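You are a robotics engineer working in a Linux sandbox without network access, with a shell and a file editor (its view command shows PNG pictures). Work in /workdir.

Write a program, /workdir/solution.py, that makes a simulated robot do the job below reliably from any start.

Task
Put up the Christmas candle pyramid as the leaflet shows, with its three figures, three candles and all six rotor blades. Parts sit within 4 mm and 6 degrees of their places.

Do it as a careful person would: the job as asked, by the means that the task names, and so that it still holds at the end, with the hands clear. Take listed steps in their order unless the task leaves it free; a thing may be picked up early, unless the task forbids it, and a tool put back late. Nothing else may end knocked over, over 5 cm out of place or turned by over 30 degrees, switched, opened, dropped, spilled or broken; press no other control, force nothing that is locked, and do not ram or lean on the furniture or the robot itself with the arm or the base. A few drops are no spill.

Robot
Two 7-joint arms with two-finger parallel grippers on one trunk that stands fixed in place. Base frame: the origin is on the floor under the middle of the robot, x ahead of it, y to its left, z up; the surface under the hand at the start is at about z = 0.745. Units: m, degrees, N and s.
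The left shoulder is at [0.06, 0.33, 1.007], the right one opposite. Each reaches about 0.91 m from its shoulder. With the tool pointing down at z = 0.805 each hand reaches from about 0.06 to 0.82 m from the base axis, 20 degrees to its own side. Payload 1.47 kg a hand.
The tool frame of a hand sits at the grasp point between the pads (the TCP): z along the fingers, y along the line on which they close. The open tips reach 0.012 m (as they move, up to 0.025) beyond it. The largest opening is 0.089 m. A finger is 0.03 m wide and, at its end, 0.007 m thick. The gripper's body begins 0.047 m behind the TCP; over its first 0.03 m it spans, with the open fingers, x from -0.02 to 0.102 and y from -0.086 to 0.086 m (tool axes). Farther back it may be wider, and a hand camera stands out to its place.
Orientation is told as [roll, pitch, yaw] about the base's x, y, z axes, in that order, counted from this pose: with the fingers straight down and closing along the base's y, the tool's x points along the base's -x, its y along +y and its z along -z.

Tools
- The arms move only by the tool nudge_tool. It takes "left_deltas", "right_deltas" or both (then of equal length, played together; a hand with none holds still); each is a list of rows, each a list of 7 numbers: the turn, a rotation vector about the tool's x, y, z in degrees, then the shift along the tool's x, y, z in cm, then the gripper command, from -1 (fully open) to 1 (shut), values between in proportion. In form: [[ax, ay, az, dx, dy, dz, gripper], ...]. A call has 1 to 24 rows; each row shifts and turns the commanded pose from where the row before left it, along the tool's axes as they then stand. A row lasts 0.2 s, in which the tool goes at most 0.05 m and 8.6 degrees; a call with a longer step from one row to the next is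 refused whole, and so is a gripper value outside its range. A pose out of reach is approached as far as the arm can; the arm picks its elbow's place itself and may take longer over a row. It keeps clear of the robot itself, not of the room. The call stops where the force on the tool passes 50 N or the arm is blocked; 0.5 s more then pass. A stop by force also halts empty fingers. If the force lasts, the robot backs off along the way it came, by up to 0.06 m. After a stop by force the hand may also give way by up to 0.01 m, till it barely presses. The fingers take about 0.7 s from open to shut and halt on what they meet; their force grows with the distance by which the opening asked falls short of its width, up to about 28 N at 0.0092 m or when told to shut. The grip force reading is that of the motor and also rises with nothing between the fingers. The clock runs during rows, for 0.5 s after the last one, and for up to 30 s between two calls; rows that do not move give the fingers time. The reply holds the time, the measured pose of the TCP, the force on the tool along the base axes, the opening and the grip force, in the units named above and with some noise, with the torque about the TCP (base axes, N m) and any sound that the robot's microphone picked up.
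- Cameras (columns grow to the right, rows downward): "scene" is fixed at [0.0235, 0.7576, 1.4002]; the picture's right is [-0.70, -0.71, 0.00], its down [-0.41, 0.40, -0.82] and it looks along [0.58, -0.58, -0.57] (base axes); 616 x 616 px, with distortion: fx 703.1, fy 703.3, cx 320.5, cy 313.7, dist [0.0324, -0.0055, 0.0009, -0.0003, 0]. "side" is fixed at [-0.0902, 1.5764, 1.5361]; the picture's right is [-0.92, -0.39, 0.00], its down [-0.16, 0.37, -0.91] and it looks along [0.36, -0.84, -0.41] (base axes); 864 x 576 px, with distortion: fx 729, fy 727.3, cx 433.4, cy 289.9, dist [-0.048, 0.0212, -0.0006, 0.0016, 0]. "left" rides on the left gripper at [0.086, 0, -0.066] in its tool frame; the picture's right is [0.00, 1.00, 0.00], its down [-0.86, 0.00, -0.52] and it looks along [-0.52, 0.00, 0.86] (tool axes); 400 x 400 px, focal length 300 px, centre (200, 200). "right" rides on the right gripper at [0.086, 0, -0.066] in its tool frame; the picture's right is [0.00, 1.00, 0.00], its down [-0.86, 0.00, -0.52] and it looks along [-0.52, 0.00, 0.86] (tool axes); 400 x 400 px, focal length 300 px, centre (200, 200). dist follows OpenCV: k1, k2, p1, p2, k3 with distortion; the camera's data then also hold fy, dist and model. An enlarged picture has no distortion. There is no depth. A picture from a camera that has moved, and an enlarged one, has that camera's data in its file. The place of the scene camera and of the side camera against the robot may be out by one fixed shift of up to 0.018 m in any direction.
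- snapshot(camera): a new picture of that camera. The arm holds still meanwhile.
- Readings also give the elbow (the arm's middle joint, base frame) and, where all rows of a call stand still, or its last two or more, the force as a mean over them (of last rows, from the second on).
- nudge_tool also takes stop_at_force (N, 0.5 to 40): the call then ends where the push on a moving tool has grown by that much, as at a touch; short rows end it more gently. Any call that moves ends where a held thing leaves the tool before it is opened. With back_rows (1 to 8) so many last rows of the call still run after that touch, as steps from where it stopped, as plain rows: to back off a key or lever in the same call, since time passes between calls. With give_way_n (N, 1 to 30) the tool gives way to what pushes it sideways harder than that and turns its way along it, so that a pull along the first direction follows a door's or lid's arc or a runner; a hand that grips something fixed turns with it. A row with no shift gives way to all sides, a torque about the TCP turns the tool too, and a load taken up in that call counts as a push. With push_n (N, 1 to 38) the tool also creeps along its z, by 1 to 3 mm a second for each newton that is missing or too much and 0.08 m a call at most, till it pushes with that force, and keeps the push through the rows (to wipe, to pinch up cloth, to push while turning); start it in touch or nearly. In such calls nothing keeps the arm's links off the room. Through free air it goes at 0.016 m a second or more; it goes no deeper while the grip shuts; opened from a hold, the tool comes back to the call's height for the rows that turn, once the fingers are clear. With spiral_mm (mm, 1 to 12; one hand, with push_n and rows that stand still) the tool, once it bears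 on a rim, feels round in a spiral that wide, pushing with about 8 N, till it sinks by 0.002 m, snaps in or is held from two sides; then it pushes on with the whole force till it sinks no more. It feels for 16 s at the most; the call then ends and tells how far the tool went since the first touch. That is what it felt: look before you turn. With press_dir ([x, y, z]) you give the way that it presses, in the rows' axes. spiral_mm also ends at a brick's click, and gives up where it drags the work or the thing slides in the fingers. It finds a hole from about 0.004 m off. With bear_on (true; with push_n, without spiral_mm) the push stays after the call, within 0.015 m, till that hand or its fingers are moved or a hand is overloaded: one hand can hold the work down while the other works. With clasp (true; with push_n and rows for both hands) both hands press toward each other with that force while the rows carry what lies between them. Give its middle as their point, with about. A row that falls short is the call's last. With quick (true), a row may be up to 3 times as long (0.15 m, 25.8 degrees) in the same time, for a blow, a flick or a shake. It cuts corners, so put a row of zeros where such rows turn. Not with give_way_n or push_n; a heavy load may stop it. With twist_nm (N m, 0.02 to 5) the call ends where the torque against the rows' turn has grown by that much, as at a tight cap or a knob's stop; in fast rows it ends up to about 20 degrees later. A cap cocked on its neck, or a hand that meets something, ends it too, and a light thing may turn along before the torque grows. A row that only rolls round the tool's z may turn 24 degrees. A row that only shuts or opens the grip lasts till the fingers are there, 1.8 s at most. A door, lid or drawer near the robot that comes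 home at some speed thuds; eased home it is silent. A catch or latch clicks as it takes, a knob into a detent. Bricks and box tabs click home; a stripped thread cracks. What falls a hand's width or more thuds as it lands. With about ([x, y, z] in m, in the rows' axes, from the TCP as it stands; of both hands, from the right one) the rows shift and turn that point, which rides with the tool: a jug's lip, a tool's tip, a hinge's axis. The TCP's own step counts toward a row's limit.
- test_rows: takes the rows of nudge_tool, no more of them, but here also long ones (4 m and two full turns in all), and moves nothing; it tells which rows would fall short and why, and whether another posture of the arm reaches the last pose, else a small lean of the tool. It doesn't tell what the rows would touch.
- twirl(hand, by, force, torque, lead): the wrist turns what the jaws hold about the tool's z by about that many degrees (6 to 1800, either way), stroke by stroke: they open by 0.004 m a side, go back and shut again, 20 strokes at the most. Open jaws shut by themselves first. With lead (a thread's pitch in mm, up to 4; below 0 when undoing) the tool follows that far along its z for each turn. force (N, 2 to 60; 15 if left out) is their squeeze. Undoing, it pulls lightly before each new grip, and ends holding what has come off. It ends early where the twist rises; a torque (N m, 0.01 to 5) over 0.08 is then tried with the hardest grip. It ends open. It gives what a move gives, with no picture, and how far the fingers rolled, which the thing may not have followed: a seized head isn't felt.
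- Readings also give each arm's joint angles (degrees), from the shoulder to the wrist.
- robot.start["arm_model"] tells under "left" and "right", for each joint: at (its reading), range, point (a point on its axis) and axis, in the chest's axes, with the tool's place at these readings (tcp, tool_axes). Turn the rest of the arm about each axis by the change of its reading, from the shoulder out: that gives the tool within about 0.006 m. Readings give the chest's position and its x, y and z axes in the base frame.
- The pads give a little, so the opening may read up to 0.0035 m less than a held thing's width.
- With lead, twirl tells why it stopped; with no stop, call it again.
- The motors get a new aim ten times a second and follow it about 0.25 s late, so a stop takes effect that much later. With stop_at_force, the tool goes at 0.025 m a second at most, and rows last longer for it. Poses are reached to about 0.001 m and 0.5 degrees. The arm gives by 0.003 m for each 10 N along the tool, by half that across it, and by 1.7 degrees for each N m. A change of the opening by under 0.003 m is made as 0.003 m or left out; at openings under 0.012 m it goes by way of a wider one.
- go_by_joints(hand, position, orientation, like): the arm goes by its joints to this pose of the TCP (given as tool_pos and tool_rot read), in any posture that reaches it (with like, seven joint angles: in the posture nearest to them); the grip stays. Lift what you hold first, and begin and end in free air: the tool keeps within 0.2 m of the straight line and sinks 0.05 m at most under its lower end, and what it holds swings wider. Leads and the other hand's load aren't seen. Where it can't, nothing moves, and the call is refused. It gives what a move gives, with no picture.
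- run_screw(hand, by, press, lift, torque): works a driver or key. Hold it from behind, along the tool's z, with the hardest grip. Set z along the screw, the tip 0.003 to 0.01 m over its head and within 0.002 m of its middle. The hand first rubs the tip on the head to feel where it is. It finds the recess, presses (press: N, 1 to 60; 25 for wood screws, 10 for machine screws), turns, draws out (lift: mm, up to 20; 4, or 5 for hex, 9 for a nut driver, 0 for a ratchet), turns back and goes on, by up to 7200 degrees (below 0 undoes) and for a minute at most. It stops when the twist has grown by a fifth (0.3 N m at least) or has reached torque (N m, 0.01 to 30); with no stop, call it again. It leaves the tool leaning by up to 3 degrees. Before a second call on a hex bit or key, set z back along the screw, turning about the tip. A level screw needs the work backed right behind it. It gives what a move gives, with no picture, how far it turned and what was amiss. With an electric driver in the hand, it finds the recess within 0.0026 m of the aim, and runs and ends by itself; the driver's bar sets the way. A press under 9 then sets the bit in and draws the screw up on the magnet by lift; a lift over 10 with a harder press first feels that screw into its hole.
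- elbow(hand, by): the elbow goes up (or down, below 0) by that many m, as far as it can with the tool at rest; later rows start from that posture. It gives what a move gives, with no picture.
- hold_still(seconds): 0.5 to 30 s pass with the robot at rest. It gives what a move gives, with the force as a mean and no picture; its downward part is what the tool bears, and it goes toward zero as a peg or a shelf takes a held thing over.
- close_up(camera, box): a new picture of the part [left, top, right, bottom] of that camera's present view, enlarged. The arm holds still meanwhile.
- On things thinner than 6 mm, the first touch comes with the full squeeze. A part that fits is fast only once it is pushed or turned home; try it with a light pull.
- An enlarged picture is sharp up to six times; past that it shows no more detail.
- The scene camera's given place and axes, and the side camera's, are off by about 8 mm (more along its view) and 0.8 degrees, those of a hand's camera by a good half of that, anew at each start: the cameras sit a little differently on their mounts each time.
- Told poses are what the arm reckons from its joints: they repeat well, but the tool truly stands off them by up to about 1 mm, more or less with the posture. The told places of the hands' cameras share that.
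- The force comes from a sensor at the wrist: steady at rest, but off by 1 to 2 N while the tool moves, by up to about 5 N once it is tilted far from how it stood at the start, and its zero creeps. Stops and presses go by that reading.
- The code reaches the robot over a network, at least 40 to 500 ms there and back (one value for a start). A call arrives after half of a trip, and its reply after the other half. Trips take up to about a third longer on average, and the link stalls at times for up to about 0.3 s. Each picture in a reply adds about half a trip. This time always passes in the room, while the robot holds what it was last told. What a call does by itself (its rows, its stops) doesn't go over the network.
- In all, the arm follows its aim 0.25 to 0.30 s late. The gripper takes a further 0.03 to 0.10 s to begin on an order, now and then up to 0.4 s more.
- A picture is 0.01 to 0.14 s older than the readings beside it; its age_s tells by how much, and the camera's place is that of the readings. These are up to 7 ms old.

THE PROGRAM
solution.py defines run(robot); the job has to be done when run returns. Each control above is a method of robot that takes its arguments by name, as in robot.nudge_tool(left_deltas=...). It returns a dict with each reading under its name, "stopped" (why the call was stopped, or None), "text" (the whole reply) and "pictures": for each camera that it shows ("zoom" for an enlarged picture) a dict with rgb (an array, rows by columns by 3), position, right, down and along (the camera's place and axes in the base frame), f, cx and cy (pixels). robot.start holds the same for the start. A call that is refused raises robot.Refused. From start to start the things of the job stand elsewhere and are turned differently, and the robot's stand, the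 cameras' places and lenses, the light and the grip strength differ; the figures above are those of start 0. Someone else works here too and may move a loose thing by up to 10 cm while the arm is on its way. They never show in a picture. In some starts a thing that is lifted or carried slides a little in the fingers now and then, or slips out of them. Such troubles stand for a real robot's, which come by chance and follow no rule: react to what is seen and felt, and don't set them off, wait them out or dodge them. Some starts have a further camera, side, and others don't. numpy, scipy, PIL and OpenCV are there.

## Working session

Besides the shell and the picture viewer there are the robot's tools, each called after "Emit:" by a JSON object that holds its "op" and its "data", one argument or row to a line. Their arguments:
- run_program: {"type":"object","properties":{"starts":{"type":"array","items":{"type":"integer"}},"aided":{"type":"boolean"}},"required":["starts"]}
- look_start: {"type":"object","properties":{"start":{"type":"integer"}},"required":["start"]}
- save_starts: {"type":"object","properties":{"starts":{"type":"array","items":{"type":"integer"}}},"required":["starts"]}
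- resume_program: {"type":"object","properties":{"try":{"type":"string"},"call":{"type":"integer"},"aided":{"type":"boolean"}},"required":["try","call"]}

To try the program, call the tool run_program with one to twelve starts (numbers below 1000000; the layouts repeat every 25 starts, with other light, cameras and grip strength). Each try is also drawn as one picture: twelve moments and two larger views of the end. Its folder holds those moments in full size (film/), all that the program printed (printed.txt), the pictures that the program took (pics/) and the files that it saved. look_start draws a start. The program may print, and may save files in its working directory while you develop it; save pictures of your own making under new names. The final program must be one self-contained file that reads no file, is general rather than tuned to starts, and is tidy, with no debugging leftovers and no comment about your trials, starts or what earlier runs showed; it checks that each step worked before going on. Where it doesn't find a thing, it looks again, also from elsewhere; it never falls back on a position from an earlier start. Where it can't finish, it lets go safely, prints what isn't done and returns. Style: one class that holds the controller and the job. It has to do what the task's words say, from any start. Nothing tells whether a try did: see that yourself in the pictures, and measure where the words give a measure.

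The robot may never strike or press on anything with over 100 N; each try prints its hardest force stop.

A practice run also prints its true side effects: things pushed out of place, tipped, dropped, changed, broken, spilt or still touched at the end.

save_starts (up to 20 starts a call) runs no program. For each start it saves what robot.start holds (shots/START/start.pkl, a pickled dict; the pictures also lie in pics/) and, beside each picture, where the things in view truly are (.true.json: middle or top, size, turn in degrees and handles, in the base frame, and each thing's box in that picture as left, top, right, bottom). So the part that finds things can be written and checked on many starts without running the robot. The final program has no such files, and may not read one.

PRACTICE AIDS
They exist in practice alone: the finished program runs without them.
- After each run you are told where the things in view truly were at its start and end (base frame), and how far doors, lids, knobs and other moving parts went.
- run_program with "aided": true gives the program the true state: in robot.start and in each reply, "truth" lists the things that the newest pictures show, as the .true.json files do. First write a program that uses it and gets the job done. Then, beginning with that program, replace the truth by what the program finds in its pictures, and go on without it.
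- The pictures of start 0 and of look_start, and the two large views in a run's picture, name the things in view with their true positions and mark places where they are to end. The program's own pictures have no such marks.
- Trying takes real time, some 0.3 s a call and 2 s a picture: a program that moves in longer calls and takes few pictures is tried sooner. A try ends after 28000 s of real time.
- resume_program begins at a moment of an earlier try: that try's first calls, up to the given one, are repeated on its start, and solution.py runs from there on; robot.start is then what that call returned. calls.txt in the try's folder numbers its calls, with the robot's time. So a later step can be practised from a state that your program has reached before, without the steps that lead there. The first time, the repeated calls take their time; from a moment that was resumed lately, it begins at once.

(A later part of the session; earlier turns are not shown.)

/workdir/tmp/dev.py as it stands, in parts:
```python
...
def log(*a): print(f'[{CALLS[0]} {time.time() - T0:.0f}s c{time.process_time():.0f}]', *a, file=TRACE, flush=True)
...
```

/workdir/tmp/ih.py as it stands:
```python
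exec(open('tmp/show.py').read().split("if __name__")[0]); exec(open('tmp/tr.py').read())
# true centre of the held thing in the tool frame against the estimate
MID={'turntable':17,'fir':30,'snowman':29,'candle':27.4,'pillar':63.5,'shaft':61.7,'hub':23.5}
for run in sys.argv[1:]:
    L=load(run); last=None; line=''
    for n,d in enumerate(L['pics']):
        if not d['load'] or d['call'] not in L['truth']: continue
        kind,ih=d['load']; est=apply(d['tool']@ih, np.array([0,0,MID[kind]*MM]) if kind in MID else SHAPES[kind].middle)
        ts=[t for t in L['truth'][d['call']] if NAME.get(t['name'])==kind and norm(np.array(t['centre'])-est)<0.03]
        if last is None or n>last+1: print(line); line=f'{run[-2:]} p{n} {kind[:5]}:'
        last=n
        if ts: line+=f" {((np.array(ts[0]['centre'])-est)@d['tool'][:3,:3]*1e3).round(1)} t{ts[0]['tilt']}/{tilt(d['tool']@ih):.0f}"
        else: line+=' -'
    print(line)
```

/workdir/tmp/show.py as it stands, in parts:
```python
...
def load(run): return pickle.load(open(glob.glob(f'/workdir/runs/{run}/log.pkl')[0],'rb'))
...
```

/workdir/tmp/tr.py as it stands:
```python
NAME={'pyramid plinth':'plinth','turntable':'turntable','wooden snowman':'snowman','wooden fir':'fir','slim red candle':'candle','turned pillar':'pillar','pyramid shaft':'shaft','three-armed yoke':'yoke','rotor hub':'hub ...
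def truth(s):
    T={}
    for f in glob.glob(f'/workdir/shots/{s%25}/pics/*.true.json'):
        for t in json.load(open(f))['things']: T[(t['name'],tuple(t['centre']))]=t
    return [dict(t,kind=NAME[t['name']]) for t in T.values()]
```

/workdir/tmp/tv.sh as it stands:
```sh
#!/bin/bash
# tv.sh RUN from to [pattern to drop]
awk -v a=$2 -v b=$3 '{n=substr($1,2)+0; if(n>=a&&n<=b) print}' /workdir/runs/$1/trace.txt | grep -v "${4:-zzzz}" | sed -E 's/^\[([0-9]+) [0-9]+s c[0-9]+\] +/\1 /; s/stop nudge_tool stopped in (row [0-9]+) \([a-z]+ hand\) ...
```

View /workdir/runs/026_start32/film.png

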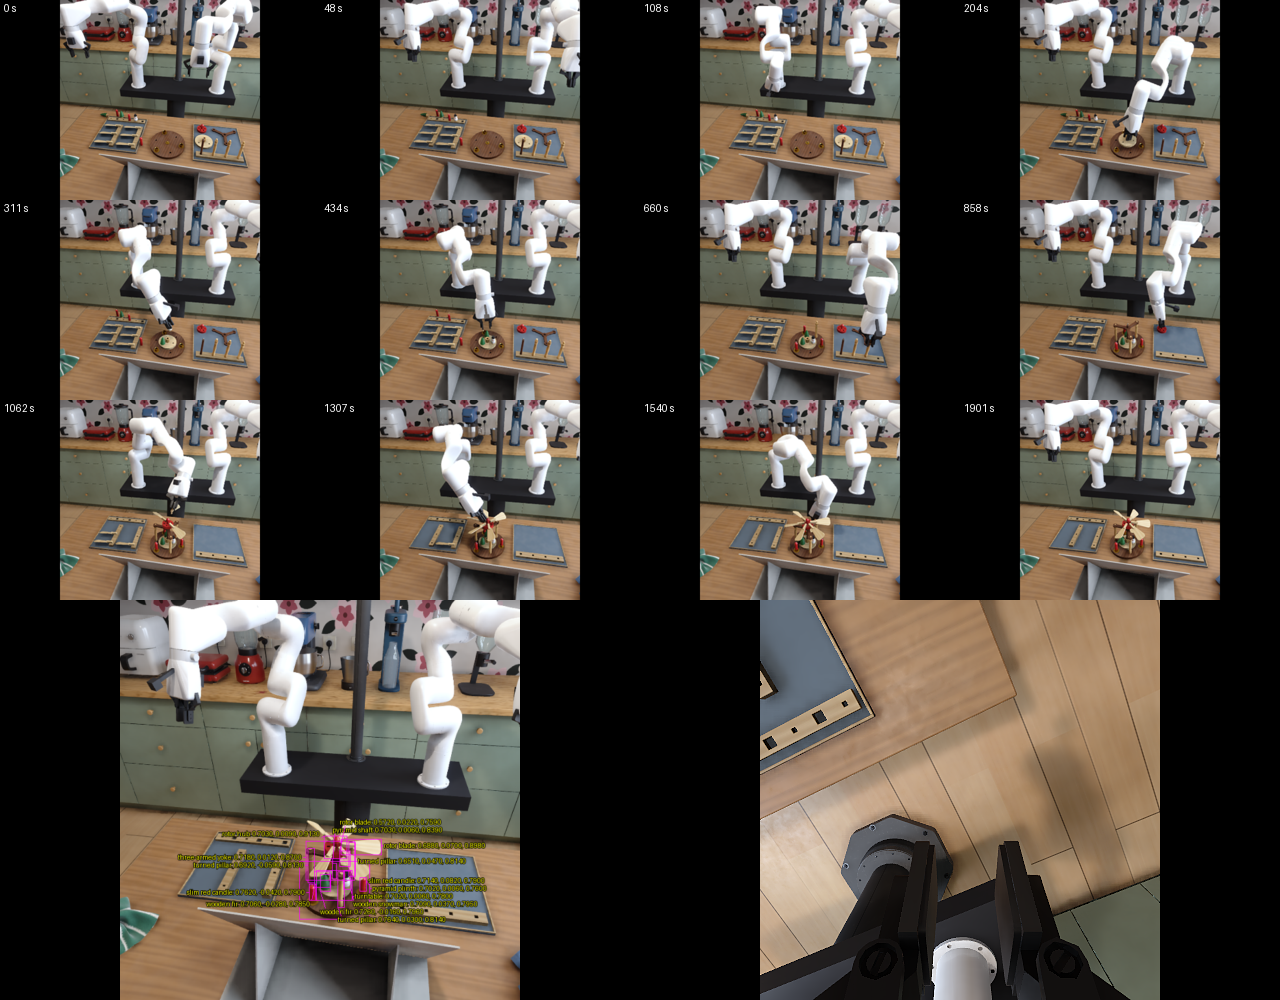

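```bash
cd /workdir && cat > tmp/hist.py <<'EOF'
import sys,pickle
L=pickle.load(open(f'/workdir/runs/{sys.argv[1]}/log.pkl','rb')); last=None
a,b=(int(sys.argv[3]),int(sys.argv[4])) if len(sys.argv)>3 else (0,9999)
seen=[]
for c,t in sorted(L['truth'].items()):
    for x in t:
        if sys.argv[2] in x['name']:
            k=(tuple(x['centre']),x['tilt'])
            if not any(max(abs(u-v) for u,v in zip(k[0],s[0]))<0.0025 and abs(k[1]-s[1])<3 for s in seen[-8:]):
                seen.append(k)
                if a<=c<=b: print(c,'p',[i for i,p in enumerate(L['pics']) if p['call']==c],x['centre'],'yaw',x['yaw'],'tilt',x['tilt'])
EOF
python3 tmp/hist.py 026_start32 fir; W=200 tmp/tv.sh 026_start32 113 153 'detect\|appraise\|fit#.*turntable'; W=200 tmp/tv.sh 026_start32 790 920 'detect\|appraise\|fit#.*hub'
```

```text
11 p [0] [0.522, -0.312, 0.781] yaw 87.0 tilt 0
11 p [0] [0.513, -0.439, 0.756] yaw 173.0 tilt 94
139 p [32] [0.729, 0.019, 0.84] yaw 6.0 tilt 2
142 p [34] [0.725, -0.016, 0.817] yaw 8.0 tilt 3
144 p [35] [0.725, -0.016, 0.812] yaw 8.0 tilt 3
152 p [36] [0.725, -0.014, 0.796] yaw 7.0 tilt 0
223 p [47] [0.643, -0.008, 0.834] yaw -136.0 tilt 25
234 p [50] [0.672, -0.001, 0.846] yaw -139.0 tilt 0
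236 p [51] [0.672, -0.001, 0.811] yaw -139.0 tilt 1
244 p [52] [0.671, -0.001, 0.796] yaw -139.0 tilt 0
818 p [170] [0.706, -0.027, 0.785] yaw -123.0 tilt 94
115 VERIFIED turntable True
115 TAKE fir 517.4 -409.6 758.3 105.1 67.1 7.4 right cost 4.0 w24 az84 lean66 
123 fit#10 fir p [30] sup 0.75 by [-1.9 0.2 0.7] [ 0.7 0. -0. ] -> 515.5 -409.5 759.4 106.7 67.0 9.0
125 fit#11 fir p [30, 31] sup 0.71 by [ 0.2 0. -0.4] [0.6 0.1 0.2] -> 515.6 -409.5 759.2 108.2 67.0 10.5
125 fit#12 fir p [30, 31] sup 0.71 by [-0.1 -0.4 -0. ] [-0.5 0.2 -0.1] -> 515.6 -409.8 759.7 107.1 67.3 9.5
131 dF [-0.6 0.1 0.2]
131 lifted gap 0.0227 F [-0.4 -0.1 0.7]
140 fit#20 fir p [33] sup 0.50 by [ 0.8 -0.6 -1.3] [-0.7 -0.3 -1.7] -> 730.5 18.2 808.6 -0.3 0.9 102.8
140 fit#21 fir p [33] sup 0.57 by [ 0.9 -1.4 -1.1] [-0.7 -0.7 -2.1] -> 730.7 17.4 808.8 -0.7 0.9 102.4
144 fit#24 fir p [35] sup 0.43 by [ 0.6 -0.5 -1.2] [-0.4 0.8 -1.2] -> 724.4 -16.3 780.8 1.5 -0.7 104.7
144 fit#25 fir p [35] sup 0.58 by [ 1.1 -1.2 -1.1] [ 0.1 -0.7 -2.5] -> 725.7 -16.7 780.8 -0.1 -0.8 103.4
144 SLID?
145 insert az83 lean30 camlow seat 725.2 -16.7 765.6 0.4 -0.1 104.4 from -0.6 -0.2 11.9 0.2 0.1 -0.1 F [-0.1 -0.3 0.6]
148 touch row 16 [[-0.1, -0.2, 1.5]]
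149 touch row 5 [[-0.1, 0.2, 1.6]]
149 inserted True 0.1 -0.2 -1.5 0.1 0.0 -0.1 F [-0.1 0.2 1.6]
149 pecks [[0.0, 0.2, -1.5], [0.1, -0.2, -1.5]]
149 letgo gap 0.0227 F [-0.1 0.2 1.6]
152 fit#28 fir p [36] sup 0.79 by [ 0.7 1. -0.3] [-2. 0.4 -0.1] -> 725.7 -16.8 765.3 1.3 1.7 104.3
152 VERIFIED fir True
152 TAKE snowman 547.1 -212.8 752.9 0.9 -0.1 -0.0 right cost 1.0 w20 az-90 lean29 
791 dF [ 0. 0. -0.2]
791 lifted gap 0.0092 F [-0.2 -0.6 0.5]
798 fit#496 blade p [166] sup 0.57 by [ 1.1 -0.4 -0.6] [-0.3 -0.7 0. ] -> 669.6 60.4 951.3 0.3 -3.9 166.3
798 fit#497 blade p [166] sup 0.80 by [-0.6 0.1 -4.7] [0.9 2.8 0.1] -> 667.5 61.1 944.3 0.0 -7.6 166.5
798 SLID?
806 fit#498 finger p [167] sup 0.78 by [ 0.4 -0.6 -0.5] [-0. 0. 0.] -> 0.3 -0.7 -0.5 -0.0 0.0 0.0
806 fit#499 blade p [166] sup 0.81 by [ 1.4 -0.5 -8.3] [ 0.1 -0. 0.2] -> 669.9 60.5 943.0 0.1 -4.7 166.6
806 fit#500 blade p [166] sup 0.77 by [ 1.3 -0.4 -10.7] [-0.5 -2.7 0. ] -> 665.5 61.5 941.5 0.0 -15.9 166.4
806 fit#501 blade p [166] sup 0.84 by [-2.4 0.5 -3.1] [2.4 8.6 0.3] -> 670.8 60.3 943.6 -0.1 0.4 166.6
806 fit#502 blade p [166] sup 0.78 by [-4.2 1.1 -7.7] [-0.2 -0.6 -0.2] -> 653.6 64.4 942.9 0.2 -34.0 166.0
806 fit#503 blade p [166] sup 0.52 by [-0.5 0.2 -7.8] [-0.6 -2.7 -0.1] -> 676.0 58.9 952.1 0.2 28.1 166.2
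806 fit#504 blade p [166] sup 0.86 by [-0. 0. -0.3] [ 0.2 0.3 -0. ] -> 670.7 60.3 943.0 -0.2 0.0 166.6
806 fit#505 blade p [166] sup 0.86 by [-0. 0. -0.] [ 0. 0. -0.] -> 670.7 60.3 942.9 -0.3 -0.0 166.5
806 fit#506 blade p [166, 167] sup 0.66 by [ 0.4 -0.4 -1.7] [-0.8 1.4 0.2] -> 668.7 60.5 948.7 1.3 -5.8 166.4
806 fit#507 blade p [166, 167] sup 0.66 by [ 2.6 -0.9 -11.2] [ -4. -12.2 0.3] -> 668.7 60.5 948.7 1.2 -5.8 166.4
806 fit#508 blade p [166, 167] sup 0.65 by [-3.9 0.7 7. ] [ 2.6 14.9 0.1] -> 668.7 60.5 948.7 1.2 -5.8 166.5
806 fit#509 blade p [166, 167] sup 0.44 by [ 6.4 -1.8 3.6] [-1.4 -5.1 -0.1] -> 666.4 60.9 957.2 0.3 -29.3 166.1
806 fit#510 blade p [166, 167] sup 0.23 by [ 8.8 -2.2 0.3] [ -3.3 -13.2 -0.5] -> 681.1 57.4 967.8 0.4 38.9 166.0
806 fit#511 blade p [166, 167] sup 0.67 by [-0. -0.1 -0.1] [-0.4 0. 0.1] -> 668.7 60.4 948.7 1.6 -5.8 166.4
806 fit#512 blade p [166] sup 0.59 by [-0. 0.1 -0.1] [-0. -0. -0.2] -> 668.7 60.4 948.5 1.6 -5.8 166.3
806 MEASURED 2 -3.0 -0.1 -8.1 -0.4 4.7 0.2
810 fit#514 blade p [169] sup 0.80 by [ 0.2 -0.4 -0.3] [-1.1 0. -0.4] -> 689.0 9.9 923.4 1.0 -4.4 165.4
810 fit#515 blade p [169] sup 0.81 by [ 0. -0.5 -2.7] [-1.1 0.2 -0.3] -> 688.8 9.9 920.8 1.1 -4.6 165.5
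811 insert az-13 lean35 seat 687.5 10.6 904.7 -0.1 -4.8 165.7 from 0.1 -0.3 15.9 -0.2 -0.2 -0.2 F [ 0.1 -0.4 0.6]
814 touch row 18 [[0.0, -0.6, 2.0]]
815 inserted True 0.7 -1.0 -2.2 -0.3 0.2 -0.2 F [-0.7 0. 5.6]
815 pecks [[1.3, -0.7, -1.5], [0.7, -1.0, -2.2]]
815 letgo gap 0.0092 F [-0.7 0. 5.6]
818 fit#531 blade p [170] sup 0.10 by [-0.1 -1.4 1.1] [1.7 0.5 1.6] -> 688.0 11.0 904.9 -2.2 -1.4 165.1
818 CHECK ROTOR
828 fit#547 blade p [171, 172] sup 0.80 by [-0.7 -0.2 1.6] [-0.2 -1.2 -0.7] -> 708.4 -11.4 905.1 -3.2 7.4 -77.1
828 fit#548 blade p [171, 172] sup 0.79 by [-0.6 -0.6 1.8] [ 1.8 -1.1 0.7] -> 700.0 23.7 906.9 3.2 0.6 104.2
828 fit#549 blade p [171, 172] sup 0.87 by [-0.4 -0. 1.1] [0.6 0.7 0.2] -> 690.9 -5.9 907.0 -5.4 2.7 -136.3
828 fit#550 blade p [171, 172] sup 0.74 by [-0.9 0.2 1.7] [-0.1 -0.1 0.6] -> 717.2 18.8 905.6 4.6 6.6 44.3
828 fit#551 blade p [171, 172] sup 0.75 by [-0.2 0.3 -0.2] [ 0.6 -0.3 -0.3] -> 721.8 1.5 903.3 1.2 9.7 -16.2
828 fit#552 blade p [171, 172] sup 0.23 by [-0.3 -1.7 1.6] [-0.9 0.8 2.7] -> 687.5 11.9 906.6 0.3 -1.5 166.1
828 LOOK AGAIN blade
839 fit#568 blade p [173, 174] sup 0.19 by [0.9 1.7 0.5] [-3.5 -2. 5.6] -> 688.7 16.9 908.1 2.1 1.3 169.0
839 LOSE blade
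839 SETBACK in look_again : the blade is not where it should be
839 SEARCH ['blade'] 1
851 fit#569 frame tray p [175, 176, 177] sup 0.84 by [-0.9 -0.3 0.8] [-0.1 0.1 0.1] -> 649.9 275.0 745.5 -0.2 0.1 0.0
851 fit#570 blade tray p [175, 176, 177] sup 0.87 by [-2.2 0.5 0.3] [0.1 0.1 0.2] -> 648.8 -274.7 745.0 0.2 -0.1 0.2
851 racks []
851 ENTER [('blade', 0.24, 540, 17, 752, 49)] 
851 TAKE blade 539.9 16.8 751.5 -48.0 -12.2 -11.6 right cost 6.9 w13 az-113 lean18 STOP 582.8 35.9 758.4 -32.0 10.0 135.0
857 fit#571 blade p [178] sup 0.80 by [-1.9 -1.5 -0.2] [-1.1 1. -0.4] -> 537.8 15.5 751.9 -49.3 -11.5 -11.7
857 fit#572 blade p [178] sup 0.79 by [-0.8 0.1 0. ] [-0.5 1.6 -0.1] -> 536.7 15.6 755.3 -50.1 -9.9 -11.7
859 fit#573 blade p [178, 179] sup 0.78 by [ 1.7 -0.1 -4.3] [ 1. -2.8 0.2] -> 538.9 15.5 749.0 -48.5 -12.5 -11.8
865 dF [ 0.3 0.3 -0.2]
865 lifted gap 0.0092 F [ 0.2 -0.5 0.4]
865 PUTDOWN blade
873 touch row 6 [[0.5, -0.3, 0.4]]
873 letgo gap 0.0092 F [ 0.5 -0.3 0.4]
875 TAKE blade 583.1 36.0 763.1 -31.9 10.0 135.2 left cost 2.6 w9 az-20 lean62 
885 fit#574 blade p [180] sup 0.70 by [-1.3 0.7 -1.9] [-1.4 -0.3 4.9] -> 584.3 39.8 762.0 -31.1 11.2 140.3
885 fit#575 blade p [180] sup 0.70 by [ 0.1 0.3 -0. ] [1.7 0.1 0.6] -> 584.7 40.4 760.0 -32.4 10.0 140.7
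887 fit#576 blade p [180, 181] sup 0.78 by [ 2.8 -0.9 -5.1] [1.4 2.4 0.4] -> 587.9 39.6 752.7 -32.0 7.3 141.2
893 dF [0. 0.1 0. ]
893 lifted gap 0.0088 F [ 0.8 -0.1 -0.3]
895 REFUSED go_by_joints it found no way there; nothing moved {'position': [0.652, -0.044, 1.1], 'orientation': [-12.511, 59.651, 130.408], 'like': [36.993, 13.918, -0.489, 107.067, 37.9, -1.795, -44.
903 fit#591 blade p [183] sup 0.72 by [-0.1 -1.3 -0.3] [-0.4 -0.1 1.6] -> 737.8 42.1 951.7 -0.5 -5.1 165.1
903 fit#592 blade p [183] sup 0.78 by [ 0.9 -1.7 1.4] [-2. -3.2 1.4] -> 739.1 41.3 956.1 0.3 -1.7 164.9
907 fit#594 blade p [185] sup 0.60 by [ 0.2 1. -0. ] [ 2.4 -0.7 1.1] -> 689.0 10.7 922.2 -3.2 -5.8 164.3
907 fit#595 blade p [185] sup 0.76 by [2.7 0.6 4.7] [2.4 0.1 0.6] -> 691.3 10.0 926.4 -3.0 -6.5 163.8
907 SLID?
908 insert az-19 lean39 seat 688.0 10.0 905.1 -0.3 -5.7 164.6 from -0.2 0.2 15.4 0.2 -0.1 0.2 F [ 0.5 -0.3 -0.8]
910 touch row 16 [[0.4, -0.1, 1.0]]
911 inserted True -0.0 0.6 -2.7 0.2 0.2 0.2 F [ 0.2 -0.2 3.3]
911 pecks [[-0.1, 1.0, 1.2], [-0.0, 0.6, -2.7]]
911 letgo gap 0.0092 F [ 0.2 -0.2 3.3]
912 SOUND ['heard: thud']
914 fit#611 blade p [186] sup 0.11 by [-0.5 -2. 0.2] [ 2.4 -0.5 1.8] -> 688.1 9.7 905.6 -4.2 -2.1 165.2
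914 CHECK ROTOR
```

```bash
cd /workdir && python3 tmp/hist.py 026_start32 blade 750 1000; python3 tmp/hist.py 026_start32 turntable 100 1000; python3 tmp/hist.py 026_start32 hub 520 1000; OMP_NUM_THREADS=1 python3 tmp/show.py 026_start32 4 1.0 496 505 511 p167 514 p169 p170 p171 591 594 595 p186
```

```text
750 p [159] [0.687, -0.053, 0.924] yaw -105.0 tilt 1
757 p [160] [0.687, -0.057, 0.898] yaw -104.0 tilt 9
783 p [163] [0.766, -0.009, 0.898] yaw -14.0 tilt 9
785 p [164] [0.747, -0.213, 0.767] yaw -90.0 tilt 3
797 p [165] [0.625, 0.072, 0.957] yaw 166.0 tilt 6
808 p [168] [0.605, 0.01, 0.945] yaw 165.0 tilt 10
810 p [169] [0.645, 0.022, 0.941] yaw 165.0 tilt 11
818 p [170] [0.583, 0.014, 0.764] yaw -12.0 tilt 129
885 p [180] [0.551, 0.065, 0.753] yaw 142.0 tilt 148
885 p [180] [0.766, -0.012, 0.897] yaw -15.0 tilt 10
902 p [182] [0.695, 0.055, 0.963] yaw 164.0 tilt 172
905 p [184] [0.615, 0.034, 0.94] yaw 163.0 tilt 171
907 p [185] [0.648, 0.023, 0.935] yaw 163.0 tilt 172
914 p [186] [0.57, 0.022, 0.759] yaw -6.0 tilt 32
971 p [196] [0.722, 0.069, 0.897] yaw 74.0 tilt 10
988 p [198] [0.688, 0.07, 0.898] yaw 104.0 tilt 10
100 p [25] [0.718, 0.063, 0.825] yaw -70.0 tilt 0
103 p [27] [0.644, 0.011, 0.801] yaw -70.0 tilt 0
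107 p [28] [0.701, 0.008, 0.795] yaw -70.0 tilt 0
115 p [29] [0.702, 0.008, 0.78] yaw -76.0 tilt 0
521 p [114] [0.663, -0.004, 0.936] yaw 165.0 tilt 1
523 p [115] [0.703, 0.008, 0.931] yaw 165.0 tilt 1
531 p [116] [0.702, 0.008, 0.912] yaw 165.0 tilt 0
563 p [123] [0.697, 0.002, 0.913] yaw 166.0 tilt 8
638 p [138] [0.699, 0.009, 0.913] yaw 166.0 tilt 7
757 p [160] [0.702, 0.004, 0.913] yaw 136.0 tilt 5
783 p [163] [0.705, 0.006, 0.913] yaw -134.0 tilt 5
971 p [196] [0.705, 0.009, 0.913] yaw -46.0 tilt 6
```

View /workdir/tmp/a.png

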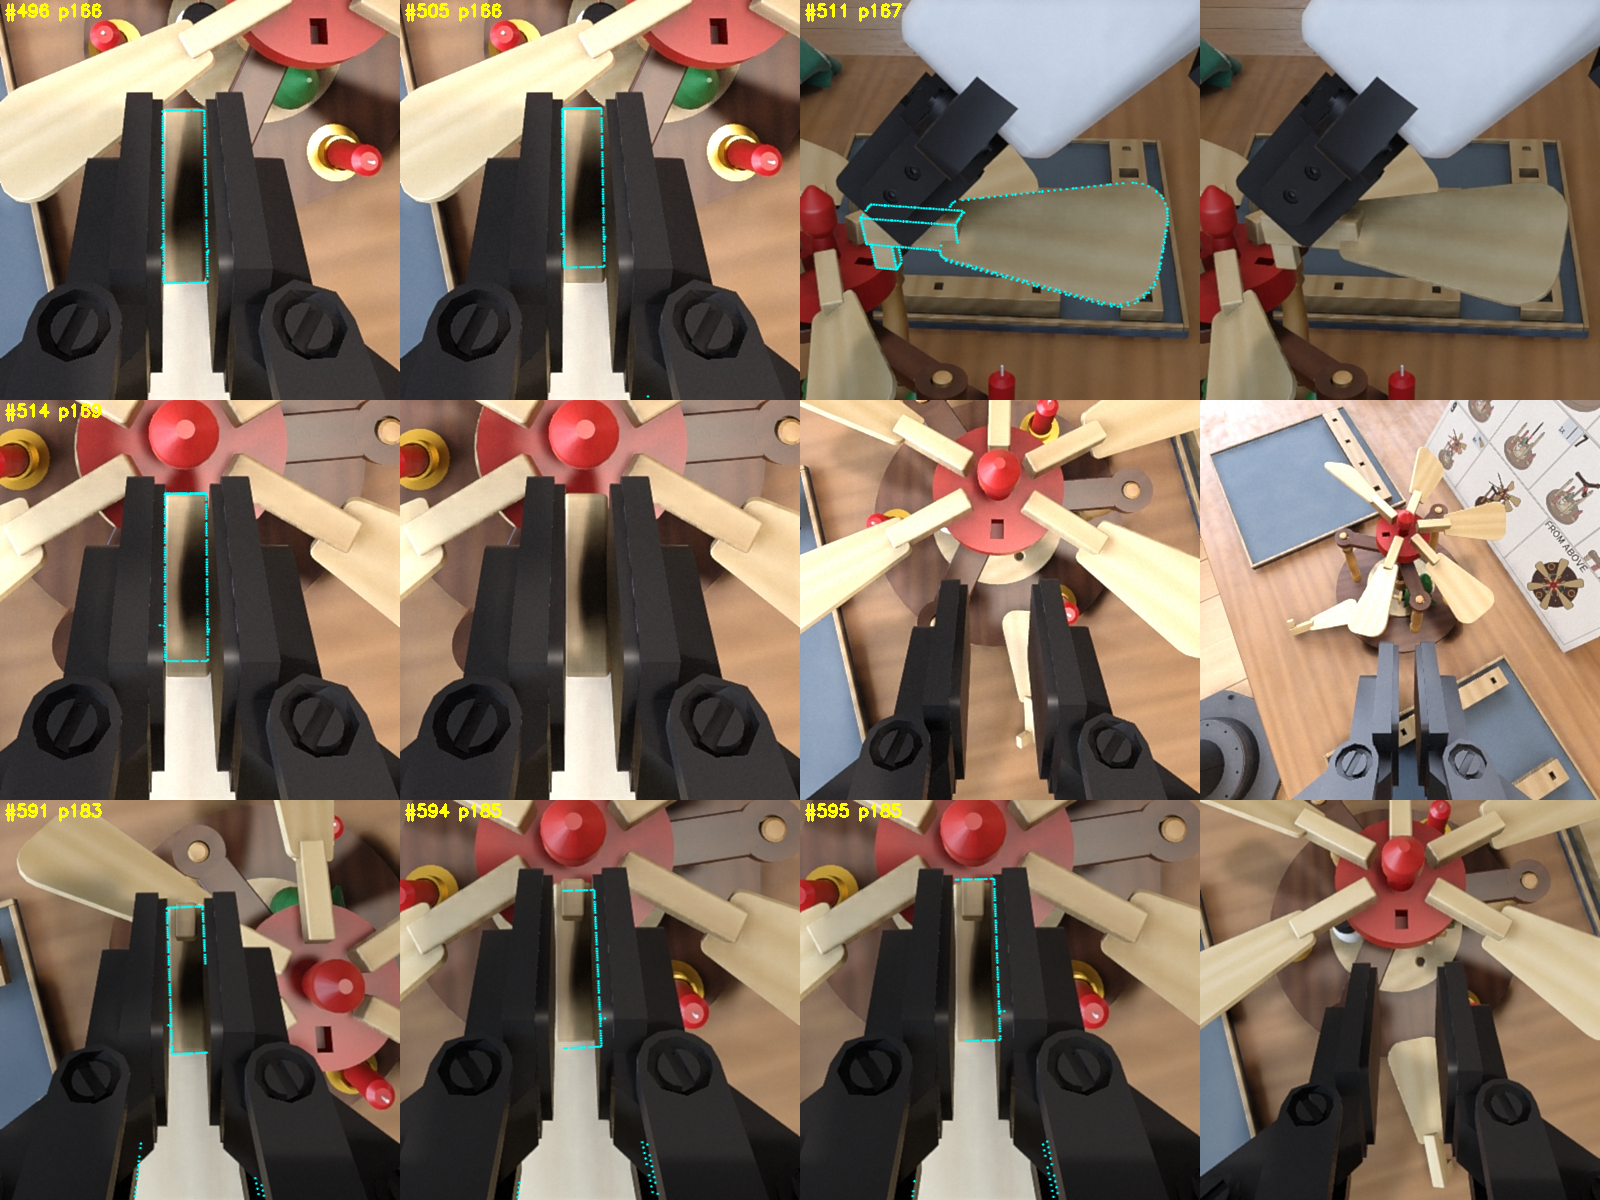

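```bash
cd /workdir && W=170 tmp/tv.sh 026_start41 30 2000 'touch\|stop nudge\|detect\|appraise\|lifted\|letgo\|fit#\|ENTER\| insert\|dF\|VERIFIED.*True' | tail -n +22; OMP_NUM_THREADS=1 python3 tmp/ih.py 026_start32 026_start41 026_start86 026_start28 2>&1 | grep -v ': - -' | awk '{print substr($0,1,125)}'
```

```text
340 pecks [[-0.1, 0.5, 12.8], [-0.9, 0.3, 0.6], [-0.9, 0.3, 0.6]]
343 TAKE pillar 751.8 304.8 753.0 -0.4 -0.8 0.2 left cost 1.0 w14 az-1 lean16 
373 pecks [[-1.0, 0.0, -1.8], [-0.4, -0.1, -1.9]]
376 TAKE pillar 751.6 365.1 752.9 -0.1 -0.6 -0.0 left cost 0.7 w14 az-0 lean16 
410 pecks [[-0.1, 0.0, 6.4], [2.5, -0.5, 8.5], [-0.3, 0.1, -2.5], [-0.4, 0.2, -2.4]]
413 TAKE pillar 751.5 245.8 753.1 0.1 -0.6 -0.0 left cost 0.8 w14 az0 lean16 
446 pecks [[0.1, 0.1, 7.4], [1.6, -0.2, 8.6], [-2.3, 0.3, -1.7], [-1.6, 0.2, -1.7]]
449 TAKE shaft 749.4 185.9 751.6 0.2 0.5 -0.3 left cost 0.7 w10 az-15 lean14 
477 pecks [[0.7, -0.4, -0.2], [1.7, -1.0, -0.3]]
480 TAKE yoke 601.8 345.3 751.1 0.1 -0.2 137.2 left cost 1.9 w16 az-44 lean5 
506 SETBACK in place : the plinth is not where it was
517 MEASURED 2 0.8 0.3 0.1 -0.7 0.3 0.1
526 pecks [[0.0, 0.3, -2.8], [0.2, 0.2, -2.8]]
529 TAKE hub 563.8 194.7 751.2 0.8 1.4 -150.1 left cost 0.9 w16 az-115 lean14 
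554 pecks [[-0.6, 0.4, -0.8], [-0.8, 0.5, -1.0]]
557 TAKE blade 837.9 -373.0 756.4 -33.2 7.8 88.4 right cost 3.2 w9 az-22 lean36 
582 SLID?
598 pecks [[-0.2, -0.9, 11.1], [-0.6, -0.3, 11.1], [0.3, -0.4, 11.0], [0.0, -1.1, 10.9], [0.5, 0.1, 11.7]]
598 SETBACK in place : the blade did not go in
609 MEASURED 2 1.3 -0.1 -0.2 -0.7 -0.9 0.2
613 SLID?
648 pecks [[-0.7, -0.2, 9.9], [-0.4, -0.2, 10.2], [0.4, -1.0, 10.2], [-0.0, -1.7, 10.2], [-0.1, -0.7, 10.1], [-1.7, -0.8, 10.2], [-0.6, -1.0, 10.0], [-1.0, 0.2, 9.9], [0.
648 SETBACK in place : the blade did not go in
659 MEASURED 2 -0.2 0.1 0.2 0.1 0.1 0.0
714 pecks [[-0.7, -0.1, 10.3], [-0.8, -0.5, 10.2], [1.0, -0.3, 10.4], [-0.1, -1.0, 10.2], [0.0, -0.3, 10.3], [-1.4, -0.4, 10.3], [-0.4, -1.7, 10.3], [-0.6, 0.2, 10.2], [0
714 SETBACK in place : the blade did not go in
717 SLID?
725 MEASURED 2 0.1 0.6 -0.1 -1.4 0.2 0.1
790 pecks [[0.4, -0.8, 9.5], [0.0, -1.0, 9.3], [1.3, -1.3, 9.6], [-0.0, -1.2, 9.8], [0.3, -0.4, 9.8], [-1.0, -0.3, 9.7], [-1.7, -1.2, 9.9], [-0.9, -0.0, 9.7], [-0.0, -1.3
793 TAKE blade 592.6 -392.6 761.8 -34.3 7.5 61.1 right cost 3.0 w9 az-13 lean34 
811 SLID?
819 MEASURED 2 -0.7 -1.4 -4.5 0.1 -2.3 0.1
830 pecks [[1.3, -0.2, -2.4], [2.0, 0.4, -3.1]]
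833 TAKE blade 616.4 -166.4 765.5 -1.8 2.0 -90.0 right cost 4.0 w9 az92 lean47 
868 pecks [[0.3, 0.5, 9.5], [-0.3, 0.8, 9.7], [1.2, 0.9, -0.1], [0.3, 1.8, -0.6]]
871 TAKE blade 682.2 -166.8 765.9 -2.6 2.7 -89.8 right cost 5.1 w9 az94 lean38 
892 SLID?
896 pecks [[-0.8, 0.5, 2.5], [-1.0, -0.2, 2.1]]
899 TAKE blade 682.4 -288.7 765.8 -2.7 2.2 -89.9 right cost 4.4 w9 az-92 lean53 
933 pecks [[-0.9, -0.4, 2.2], [-0.0, -0.1, 1.9]]
936 LOOK AGAIN blade
949 SETBACK in fetch : no grip suits the blade
949 LOOK AGAIN blade
962 SETBACK in fetch : no grip suits the blade
962 LOOK AGAIN blade
975 SETBACK in fetch : no grip suits the blade
975 LOOK AGAIN blade
988 SETBACK in fetch : no grip suits the blade
988 LOOK AGAIN blade
1001 SETBACK in fetch : no grip suits the blade
1001 LOOK AGAIN blade
1014 SETBACK in fetch : no grip suits the blade
1017 ENOUGH
1017 end

32 p25 turnt: [-0.4 -0.1 -0.6] t0/0 [-0.1 -0.1 -1.6] t0/0 [-1.7  1.2  0.7] t0/0 [-1.9  0.4  1.3] t0/0
32 p32 fir: [ 0.2  0.4 -0.2] t2/0 [ 0.2  0.4 -0.2] t2/0 [-1.3  0.4 -0.9] t3/0 [-1.1  0.5 -1. ] t3/0
32 p39 snowm: [-1.8 -0.3 -1. ] t2/0 [-1.8 -0.3 -1. ] t2/0
32 p42 snowm: [ 0.9  0.4 -0.5] t0/0 [ 1.1 -0.2  0.4] t0/0
32 p47 fir: [-0.6 -0.7 -1.3] t25/25 [-0.6 -0.7 -1.3] t25/25
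32 p50 fir: [0.8 0.7 0.2] t0/0 [-0.1 -0.1  0. ] t1/0
32 p55 candl: [ 1.  -0.1 -0.4] t25/25 [ 0.4  0.5 -0.9] t25/25 [ 1.  -0.3  0.2] t0/0 [0.7 0.9 0.2] t0/0
32 p62 candl: [-0.8  0.8  2.2] t25/25 [-1.5  0.4  1.6] t25/25
32 p65 candl: [-0.  -0.1 -0.7] t0/0 [ 0.  -0.7 -0.6] t0/0
32 p70 candl: [-0.5 -0.1 -2.1] t1/1 [-1.  -0.1 -1.3] t1/1 [-0.3  1.2 -0.8] t0/0 [ 0.6  0.4 -1.1] t0/0
32 p77 pilla: [ 1.   0.3 -0.9] t25/25 [ 0.8 -0.7 -1. ] t25/25 [ 1.  -0.  -1.1] t0/0 [ 1.1  0.1 -1.6] t0/0
32 p84 pilla: [ 0.8 -0.2 -1.3] t25/25 [ 0.8 -0.2 -1.3] t25/25 [ 0.9 -0.1 -0.8] t0/0 [ 0.4 -0.2 -0.7] t0/0
32 p91 pilla: [ 0.3 -0.1 -1.7] t25/25 [ 0.3 -0.1 -1.7] t25/25 [ 1.5  1.  -0.9] t0/0 [ 0.8  0.5 -1.2] t0/0
32 p98 shaft: [-0.5 -0.2 -0.6] t25/25 [-0.5 -0.2 -0.6] t25/25 [ 0.6 -0.3 -0.7] t0/0 [ 0.3 -0.5 -0.1] t0/0
32 p105 yoke: [-1.4 -0.3  0.1] t25/24 [-1.4 -0.3  0.1] t25/24 [-0.2  0.5  0.8] t0/0 [-0.3  0.2 -0.1] t0/0
32 p112 hub: [ 0.6 -0.7 -0.6] t0/0 [ 0.6 -0.7 -0.6] t0/0 [ 0.2 -0.8 -0.9] t1/0 [-0.  -0.1 -0.6] t1/0
32 p150 blade: [ 1.6  0.7 -1.7] t2/1 [ 1.6  0.7 -1.7] t2/1
32 p155 blade: [-1.8 -0.3 -0.5] t1/0 [-1.  -0.5  0.1] t1/0
32 p158 blade: [ 0.8  0.2 -0. ] t2/1 [ 0.9  0.5 -0.1] t1/0
32 p165 blade: [-0.3 -0.6  1.1] t6/5 [-0.3 -0.6  1.1] t6/5
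32 p168 blade: [ 6.5 -1.  -8.8] t10/4 [ 6.3 -0.1 -8.8] t11/5
32 p182 blade: [ 3.1 -0.3 -2.4] t172/5 [ 3.1 -0.3 -2.4] t172/5 [ 4.  -1.8 -2.6] t171/6 [ 5.  -3.3 -2.9] t172/6

41 p25 turnt: [-2.7 -1.  -1.6] t0/0 [-2.7 -1.  -1.6] t0/0
41 p28 turnt: [-0.1  0.6  0. ] t1/0 [-0.2  0.3  0.5] t1/0
41 p33 fir: [ 0.2  0.  -0.9] t26/25 [ 0.2  0.  -0.9] t26/25 [-1.8  0.9 -2. ] t1/0 [-1.2  1.  -2.4] t1/0
41 p40 fir: [-0.5 -0.5 -2.2] t24/25 [-0.5 -0.5 -2.2] t24/25
41 p43 fir: [-0.4  0.9 -1.7] t1/0 [-0.6 -0.1 -1.9] t1/0
41 p48 snowm: [ 1.  -0.1  0.2] t25/25 [ 1.  -0.1  0.2] t25/25 [-0.2  0.9  0.4] t0/0 [-0.3  0.6 -0. ] t0/0
41 p55 candl: [-2.2 -0.2 -0.7] t24/25 [-2.2 -0.2 -0.7] t24/25 [-1.5  1.1 -1.2] t0/0 [-2.   1.1 -1.2] t0/0
41 p62 candl: [ 0.   0.3 -0.4] t25/25 [ 0.9  0.8 -0.5] t25/25
41 p65 candl: [-0.3 -1.3 -4. ] t0/0 [ 0.1 -1.5 -2.5] t0/0
41 p70 candl: [-3.3 -0.  -1. ] t24/25 [-3.3 -0.  -1. ] t24/25 [-1.9  0.  -0.2] t0/0 [-2.7  0.6  0.4] t0/0
41 p77 pilla: [-0.1  0.3 -1.8] t25/25 [-0.1  0.3 -1.8] t25/25 [-0.1  0.4 -1. ] t0/0 [ 0.1  1.  -1.1] t0/0
41 p84 pilla: [-0.6  0.1 -2.2] t25/25 [-0.6  0.1 -2.2] t25/25 [ 0.7  0.  -0.7] t0/0 [ 0.1  0.7 -1.2] t0/0
41 p91 pilla: [-0.5 -0.2 -1.4] t25/25 [-0.5 -0.2 -1.4] t25/25 [-0.6 -0.1 -1.6] t0/0 [-1.5  0.5 -1.7] t0/0
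41 p98 shaft: [-0.7  0.2 -1. ] t25/25 [-0.7  0.2 -1. ] t25/25 [-0.9 -0.3  0.4] t0/0 [-0.3 -0.3 -0.1] t0/0
41 p105 yoke: [ 22.6 -14.3   1.9] t25/25 [ 23.8 -14.5   1.9] t42/42 [ 23.2 -13.2   2. ] t42/42 [ 22.9 -13.9   1.9] t25/25 [ 2
41 p111 yoke: [ 23.8 -14.5   1.6] t0/0 [ 24.6 -14.7   2.8] t0/0
41 p116 hub: [-1.2 -0.2 -1.7] t1/0 [-1.2 -0.2 -1.7] t1/0 [-2.5  0.3 -0.5] t1/1 [-1.7 -0.  -1.2] t1/0
41 p123 blade: [-1.  -0.1  0.5] t24/25 [-0.5 -0.1 -0.4] t24/25 [0.  0.1 0.7] t3/1 [-0.6  0.6  1.3] t3/1 [-0.6 -0.6 -0.3] t24/
41 p130 blade: [ 0.1 -0.1 -0.8] t2/1 [-0.4 -0.1  0.4] t1/0 [ 0.5 -0.8 -0. ] t25/25 [-0.3 -0.2 -0.5] t25/25
41 p135 blade: [ 0.4 -0.3  0.4] t1/1 [ 0.1  0.  -0. ] t1/0 [-0.2 -0.3  0.7] t25/25 [-0.2 -0.3  0.7] t25/25
41 p140 blade: [ 1.4 -0.7  0.2] t1/1 [-0.1 -1.3  0.7] t1/1

86 p25 turnt: [ 0.   0.1 -0.9] t0/0 [-0.9  0.3 -1.2] t0/0 [-0.2 -0.9 -0.7] t1/0 [-0.2 -0.7 -0.2] t1/0
86 p34 fir: [-0.3 -0.4 -0.2] t23/25 [-0.3 -0.4 -0.2] t23/25
86 p37 fir: [-2.4 -0.9 -1.1] t1/0 [-2.5 -1.3 -1.2] t0/0
86 p42 snowm: [ 0.   0.5 -0.4] t25/25 [ 0.   0.5 -0.4] t25/25
86 p45 snowm: [-1.  -0.8 -1. ] t0/0 [-1.  -0.8 -0.5] t0/0
86 p50 fir: [-1.8 -0.3 -0.5] t25/25 [-1.4 -0.3 -1.4] t25/25 [-1.2 -0.6  0.1] t2/0 [-0.9 -0.4 -0. ] t2/0
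86 p57 candl: [-1.1  0.9 -1.1] t0/0 [-0.1  0.3 -1.8] t0/0 [-0.1 -0.3 -1. ] t0/0 [ 0.  -0.4 -0.8] t0/0
86 p64 candl: [1.  0.4 1.2] t25/25 [1.  0.4 1.2] t25/25
86 p67 candl: [ 1.2 -1.3 -1.7] t0/0 [ 1.1 -1.4 -1.3] t0/1
86 p72 candl: [ 1.9 -0.2 -0.4] t1/1 [ 1.9 -0.2 -0.4] t1/1 [ 0.9 -0.7 -0.9] t0/0 [ 0.7 -1.2 -0.6] t1/0
86 p79 pilla: [-1.  -1.5 -1.6] t25/25 [-1.3 -0.5 -1.8] t25/25 [ 0.1  1.5 -1. ] t0/0 [-0.6  1.1 -1.1] t0/0
86 p86 pilla: [-0.8 -0.  -1. ] t25/25 [-1.8 -0.3 -0.8] t25/25 [-1.1  0.3 -2.4] t0/0 [-1.4 -0.6 -1.5] t0/0
86 p93 pilla: [-0.9 -0.3 -1. ] t25/25 [-0.9 -0.3 -1. ] t25/25 [-1.   0.2 -2. ] t1/1 [-1.   0.6 -2.6] t1/0
86 p100 shaft: [-0.3  0.2 -0.4] t26/26 [-0.3  0.2 -0.4] t26/26 [-1.3 -0.1 -0.4] t1/1 [-0.9 -0.4 -0.2] t0/0
86 p107 yoke: [21.9 14.1  1.6] t26/25 [22.4 14.1  0.8] t26/25 [23.2 14.   0.1] t0/0 [22.8 14.   1.5] t0/0
86 p114 hub: [-1.4  0.2 -0.1] t1/0 [-1.4  0.2 -0.1] t1/0 [-0.8 -1.8 -0.7] t3/1 [-0.4 -0.8 -0.4] t3/0
86 p132 blade: [ 1.4 -1.3 -0.1] t7/6 [ 1.6 -0.3  0.2] t7/6 [ 1.2 -0.7  0.4] t7/6 [ 1.8 -1.   0.3] t7/7
86 p171 blade: [-0.6 -0.5 -0.5] t7/6 [-1.5  0.4 -1.2] t7/6 [-0.5 -1.8 -0.7] t7/6 [-0.7 -1.6 -1. ] t6/5

28 p29 turnt: [-0.2  0.4 -0.4] t0/0 [-0.9 -0.2 -0.6] t0/0 [-0.2 -0.1 -1.3] t0/0 [-1.1 -1.1 -0.9] t0/0
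28 p36 snowm: [-2.9 -0.4 -0.4] t24/25 [-2.9 -0.4 -0.4] t24/25
28 p39 snowm: [-1.6 -1.3 -0.8] t1/0 [-0.7 -0.9 -0.5] t0/0
28 p44 fir: [ 0.4  0.1 -1.8] t26/25 [ 0.4  0.1 -1.8] t26/25
28 p47 fir: [0.4 0.3 0.3] t1/1 [0.2 0.3 0.6] t0/0
28 p52 fir: [ 0.1  0.1 -1. ] t25/25 [ 0.1  0.1 -1. ] t25/25
28 p55 fir: [-1.6  1.1 -0.9] t1/0 [-0.4 -0.5 -1.3] t0/0
28 p60 candl: [-0.3 -0.4 -1.3] t1/0 [-0.3 -0.4 -1.3] t1/0 [-0.2  1.  -0.7] t0/0 [ 0.5  0.4 -0.3] t0/0
28 p67 candl: [-0.3 -0.5 -0.4] t24/24 [-0.3 -0.5 -0.4] t24/24 [-0.1 -0.7 -0.4] t0/1 [-0.2 -0.6 -0.1] t0/0
28 p74 candl: [-0.6 -0.8 -0.6] t25/25 [-1.2 -0.2 -1.1] t25/25 [ 0.1  0.  -0.6] t0/0 [-0.5 -0.3 -1. ] t0/0
28 p81 pilla: [ 0.8 -0.4 -1.4] t25/25 [ 0.8 -0.4 -1.4] t25/25 [-0.2  0.4 -1.4] t0/0 [ 0.1  0.8 -1.4] t0/0
28 p88 pilla: [-0.6  0.1 -1.3] t25/25 [ 0.8 -0.1 -1.4] t25/25 [-0.4  0.8 -0.2] t0/0 [ 0.2 -0.4 -1.5] t0/0
28 p95 pilla: [-2.4 -0.4 -1.1] t26/25 [-2.4 -0.4 -1.1] t26/25 [-1.   0.8 -2.1] t0/0 [-0.9  0.1 -1.8] t1/0
28 p102 shaft: [ 0.8 -0.6  0.2] t27/25 [ 0.8 -0.6  0.2] t27/25 [ 0.3 -0.6  0.5] t1/0 [ 0.9  0.3 -0.1] t1/0
28 p109 yoke: [-1.9  0.2  0.8] t24/25 [-1.4  0.2 -0. ] t24/25
28 p112 yoke: [-0.2  0.8 -1.1] t1/0 [ 0.2 -0.3 -0.8] t1/0
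28 p117 hub: [-2.3  0.  -0.7] t0/1 [-2.3  0.  -0.7] t0/1
28 p120 hub: [-1.   1.1 -1.1] t1/1 [-0.2  1.2 -1.7] t1/0
28 p127 blade: [-2.   0.3 -0.3] t0/0 [-2.   0.3 -0.3] t0/0 [-1.   0.6 -1.2] t2/1 [-0.7  0.1 -1.4] t2/1
28 p160 blade: [-0.5 -0.  -0.7] t23/24 [-0.5 -0.  -0.7] t23/24 [-0.6  1.8 -1. ] t7/5 [-0.5  1.7 -0.4] t7/5
```

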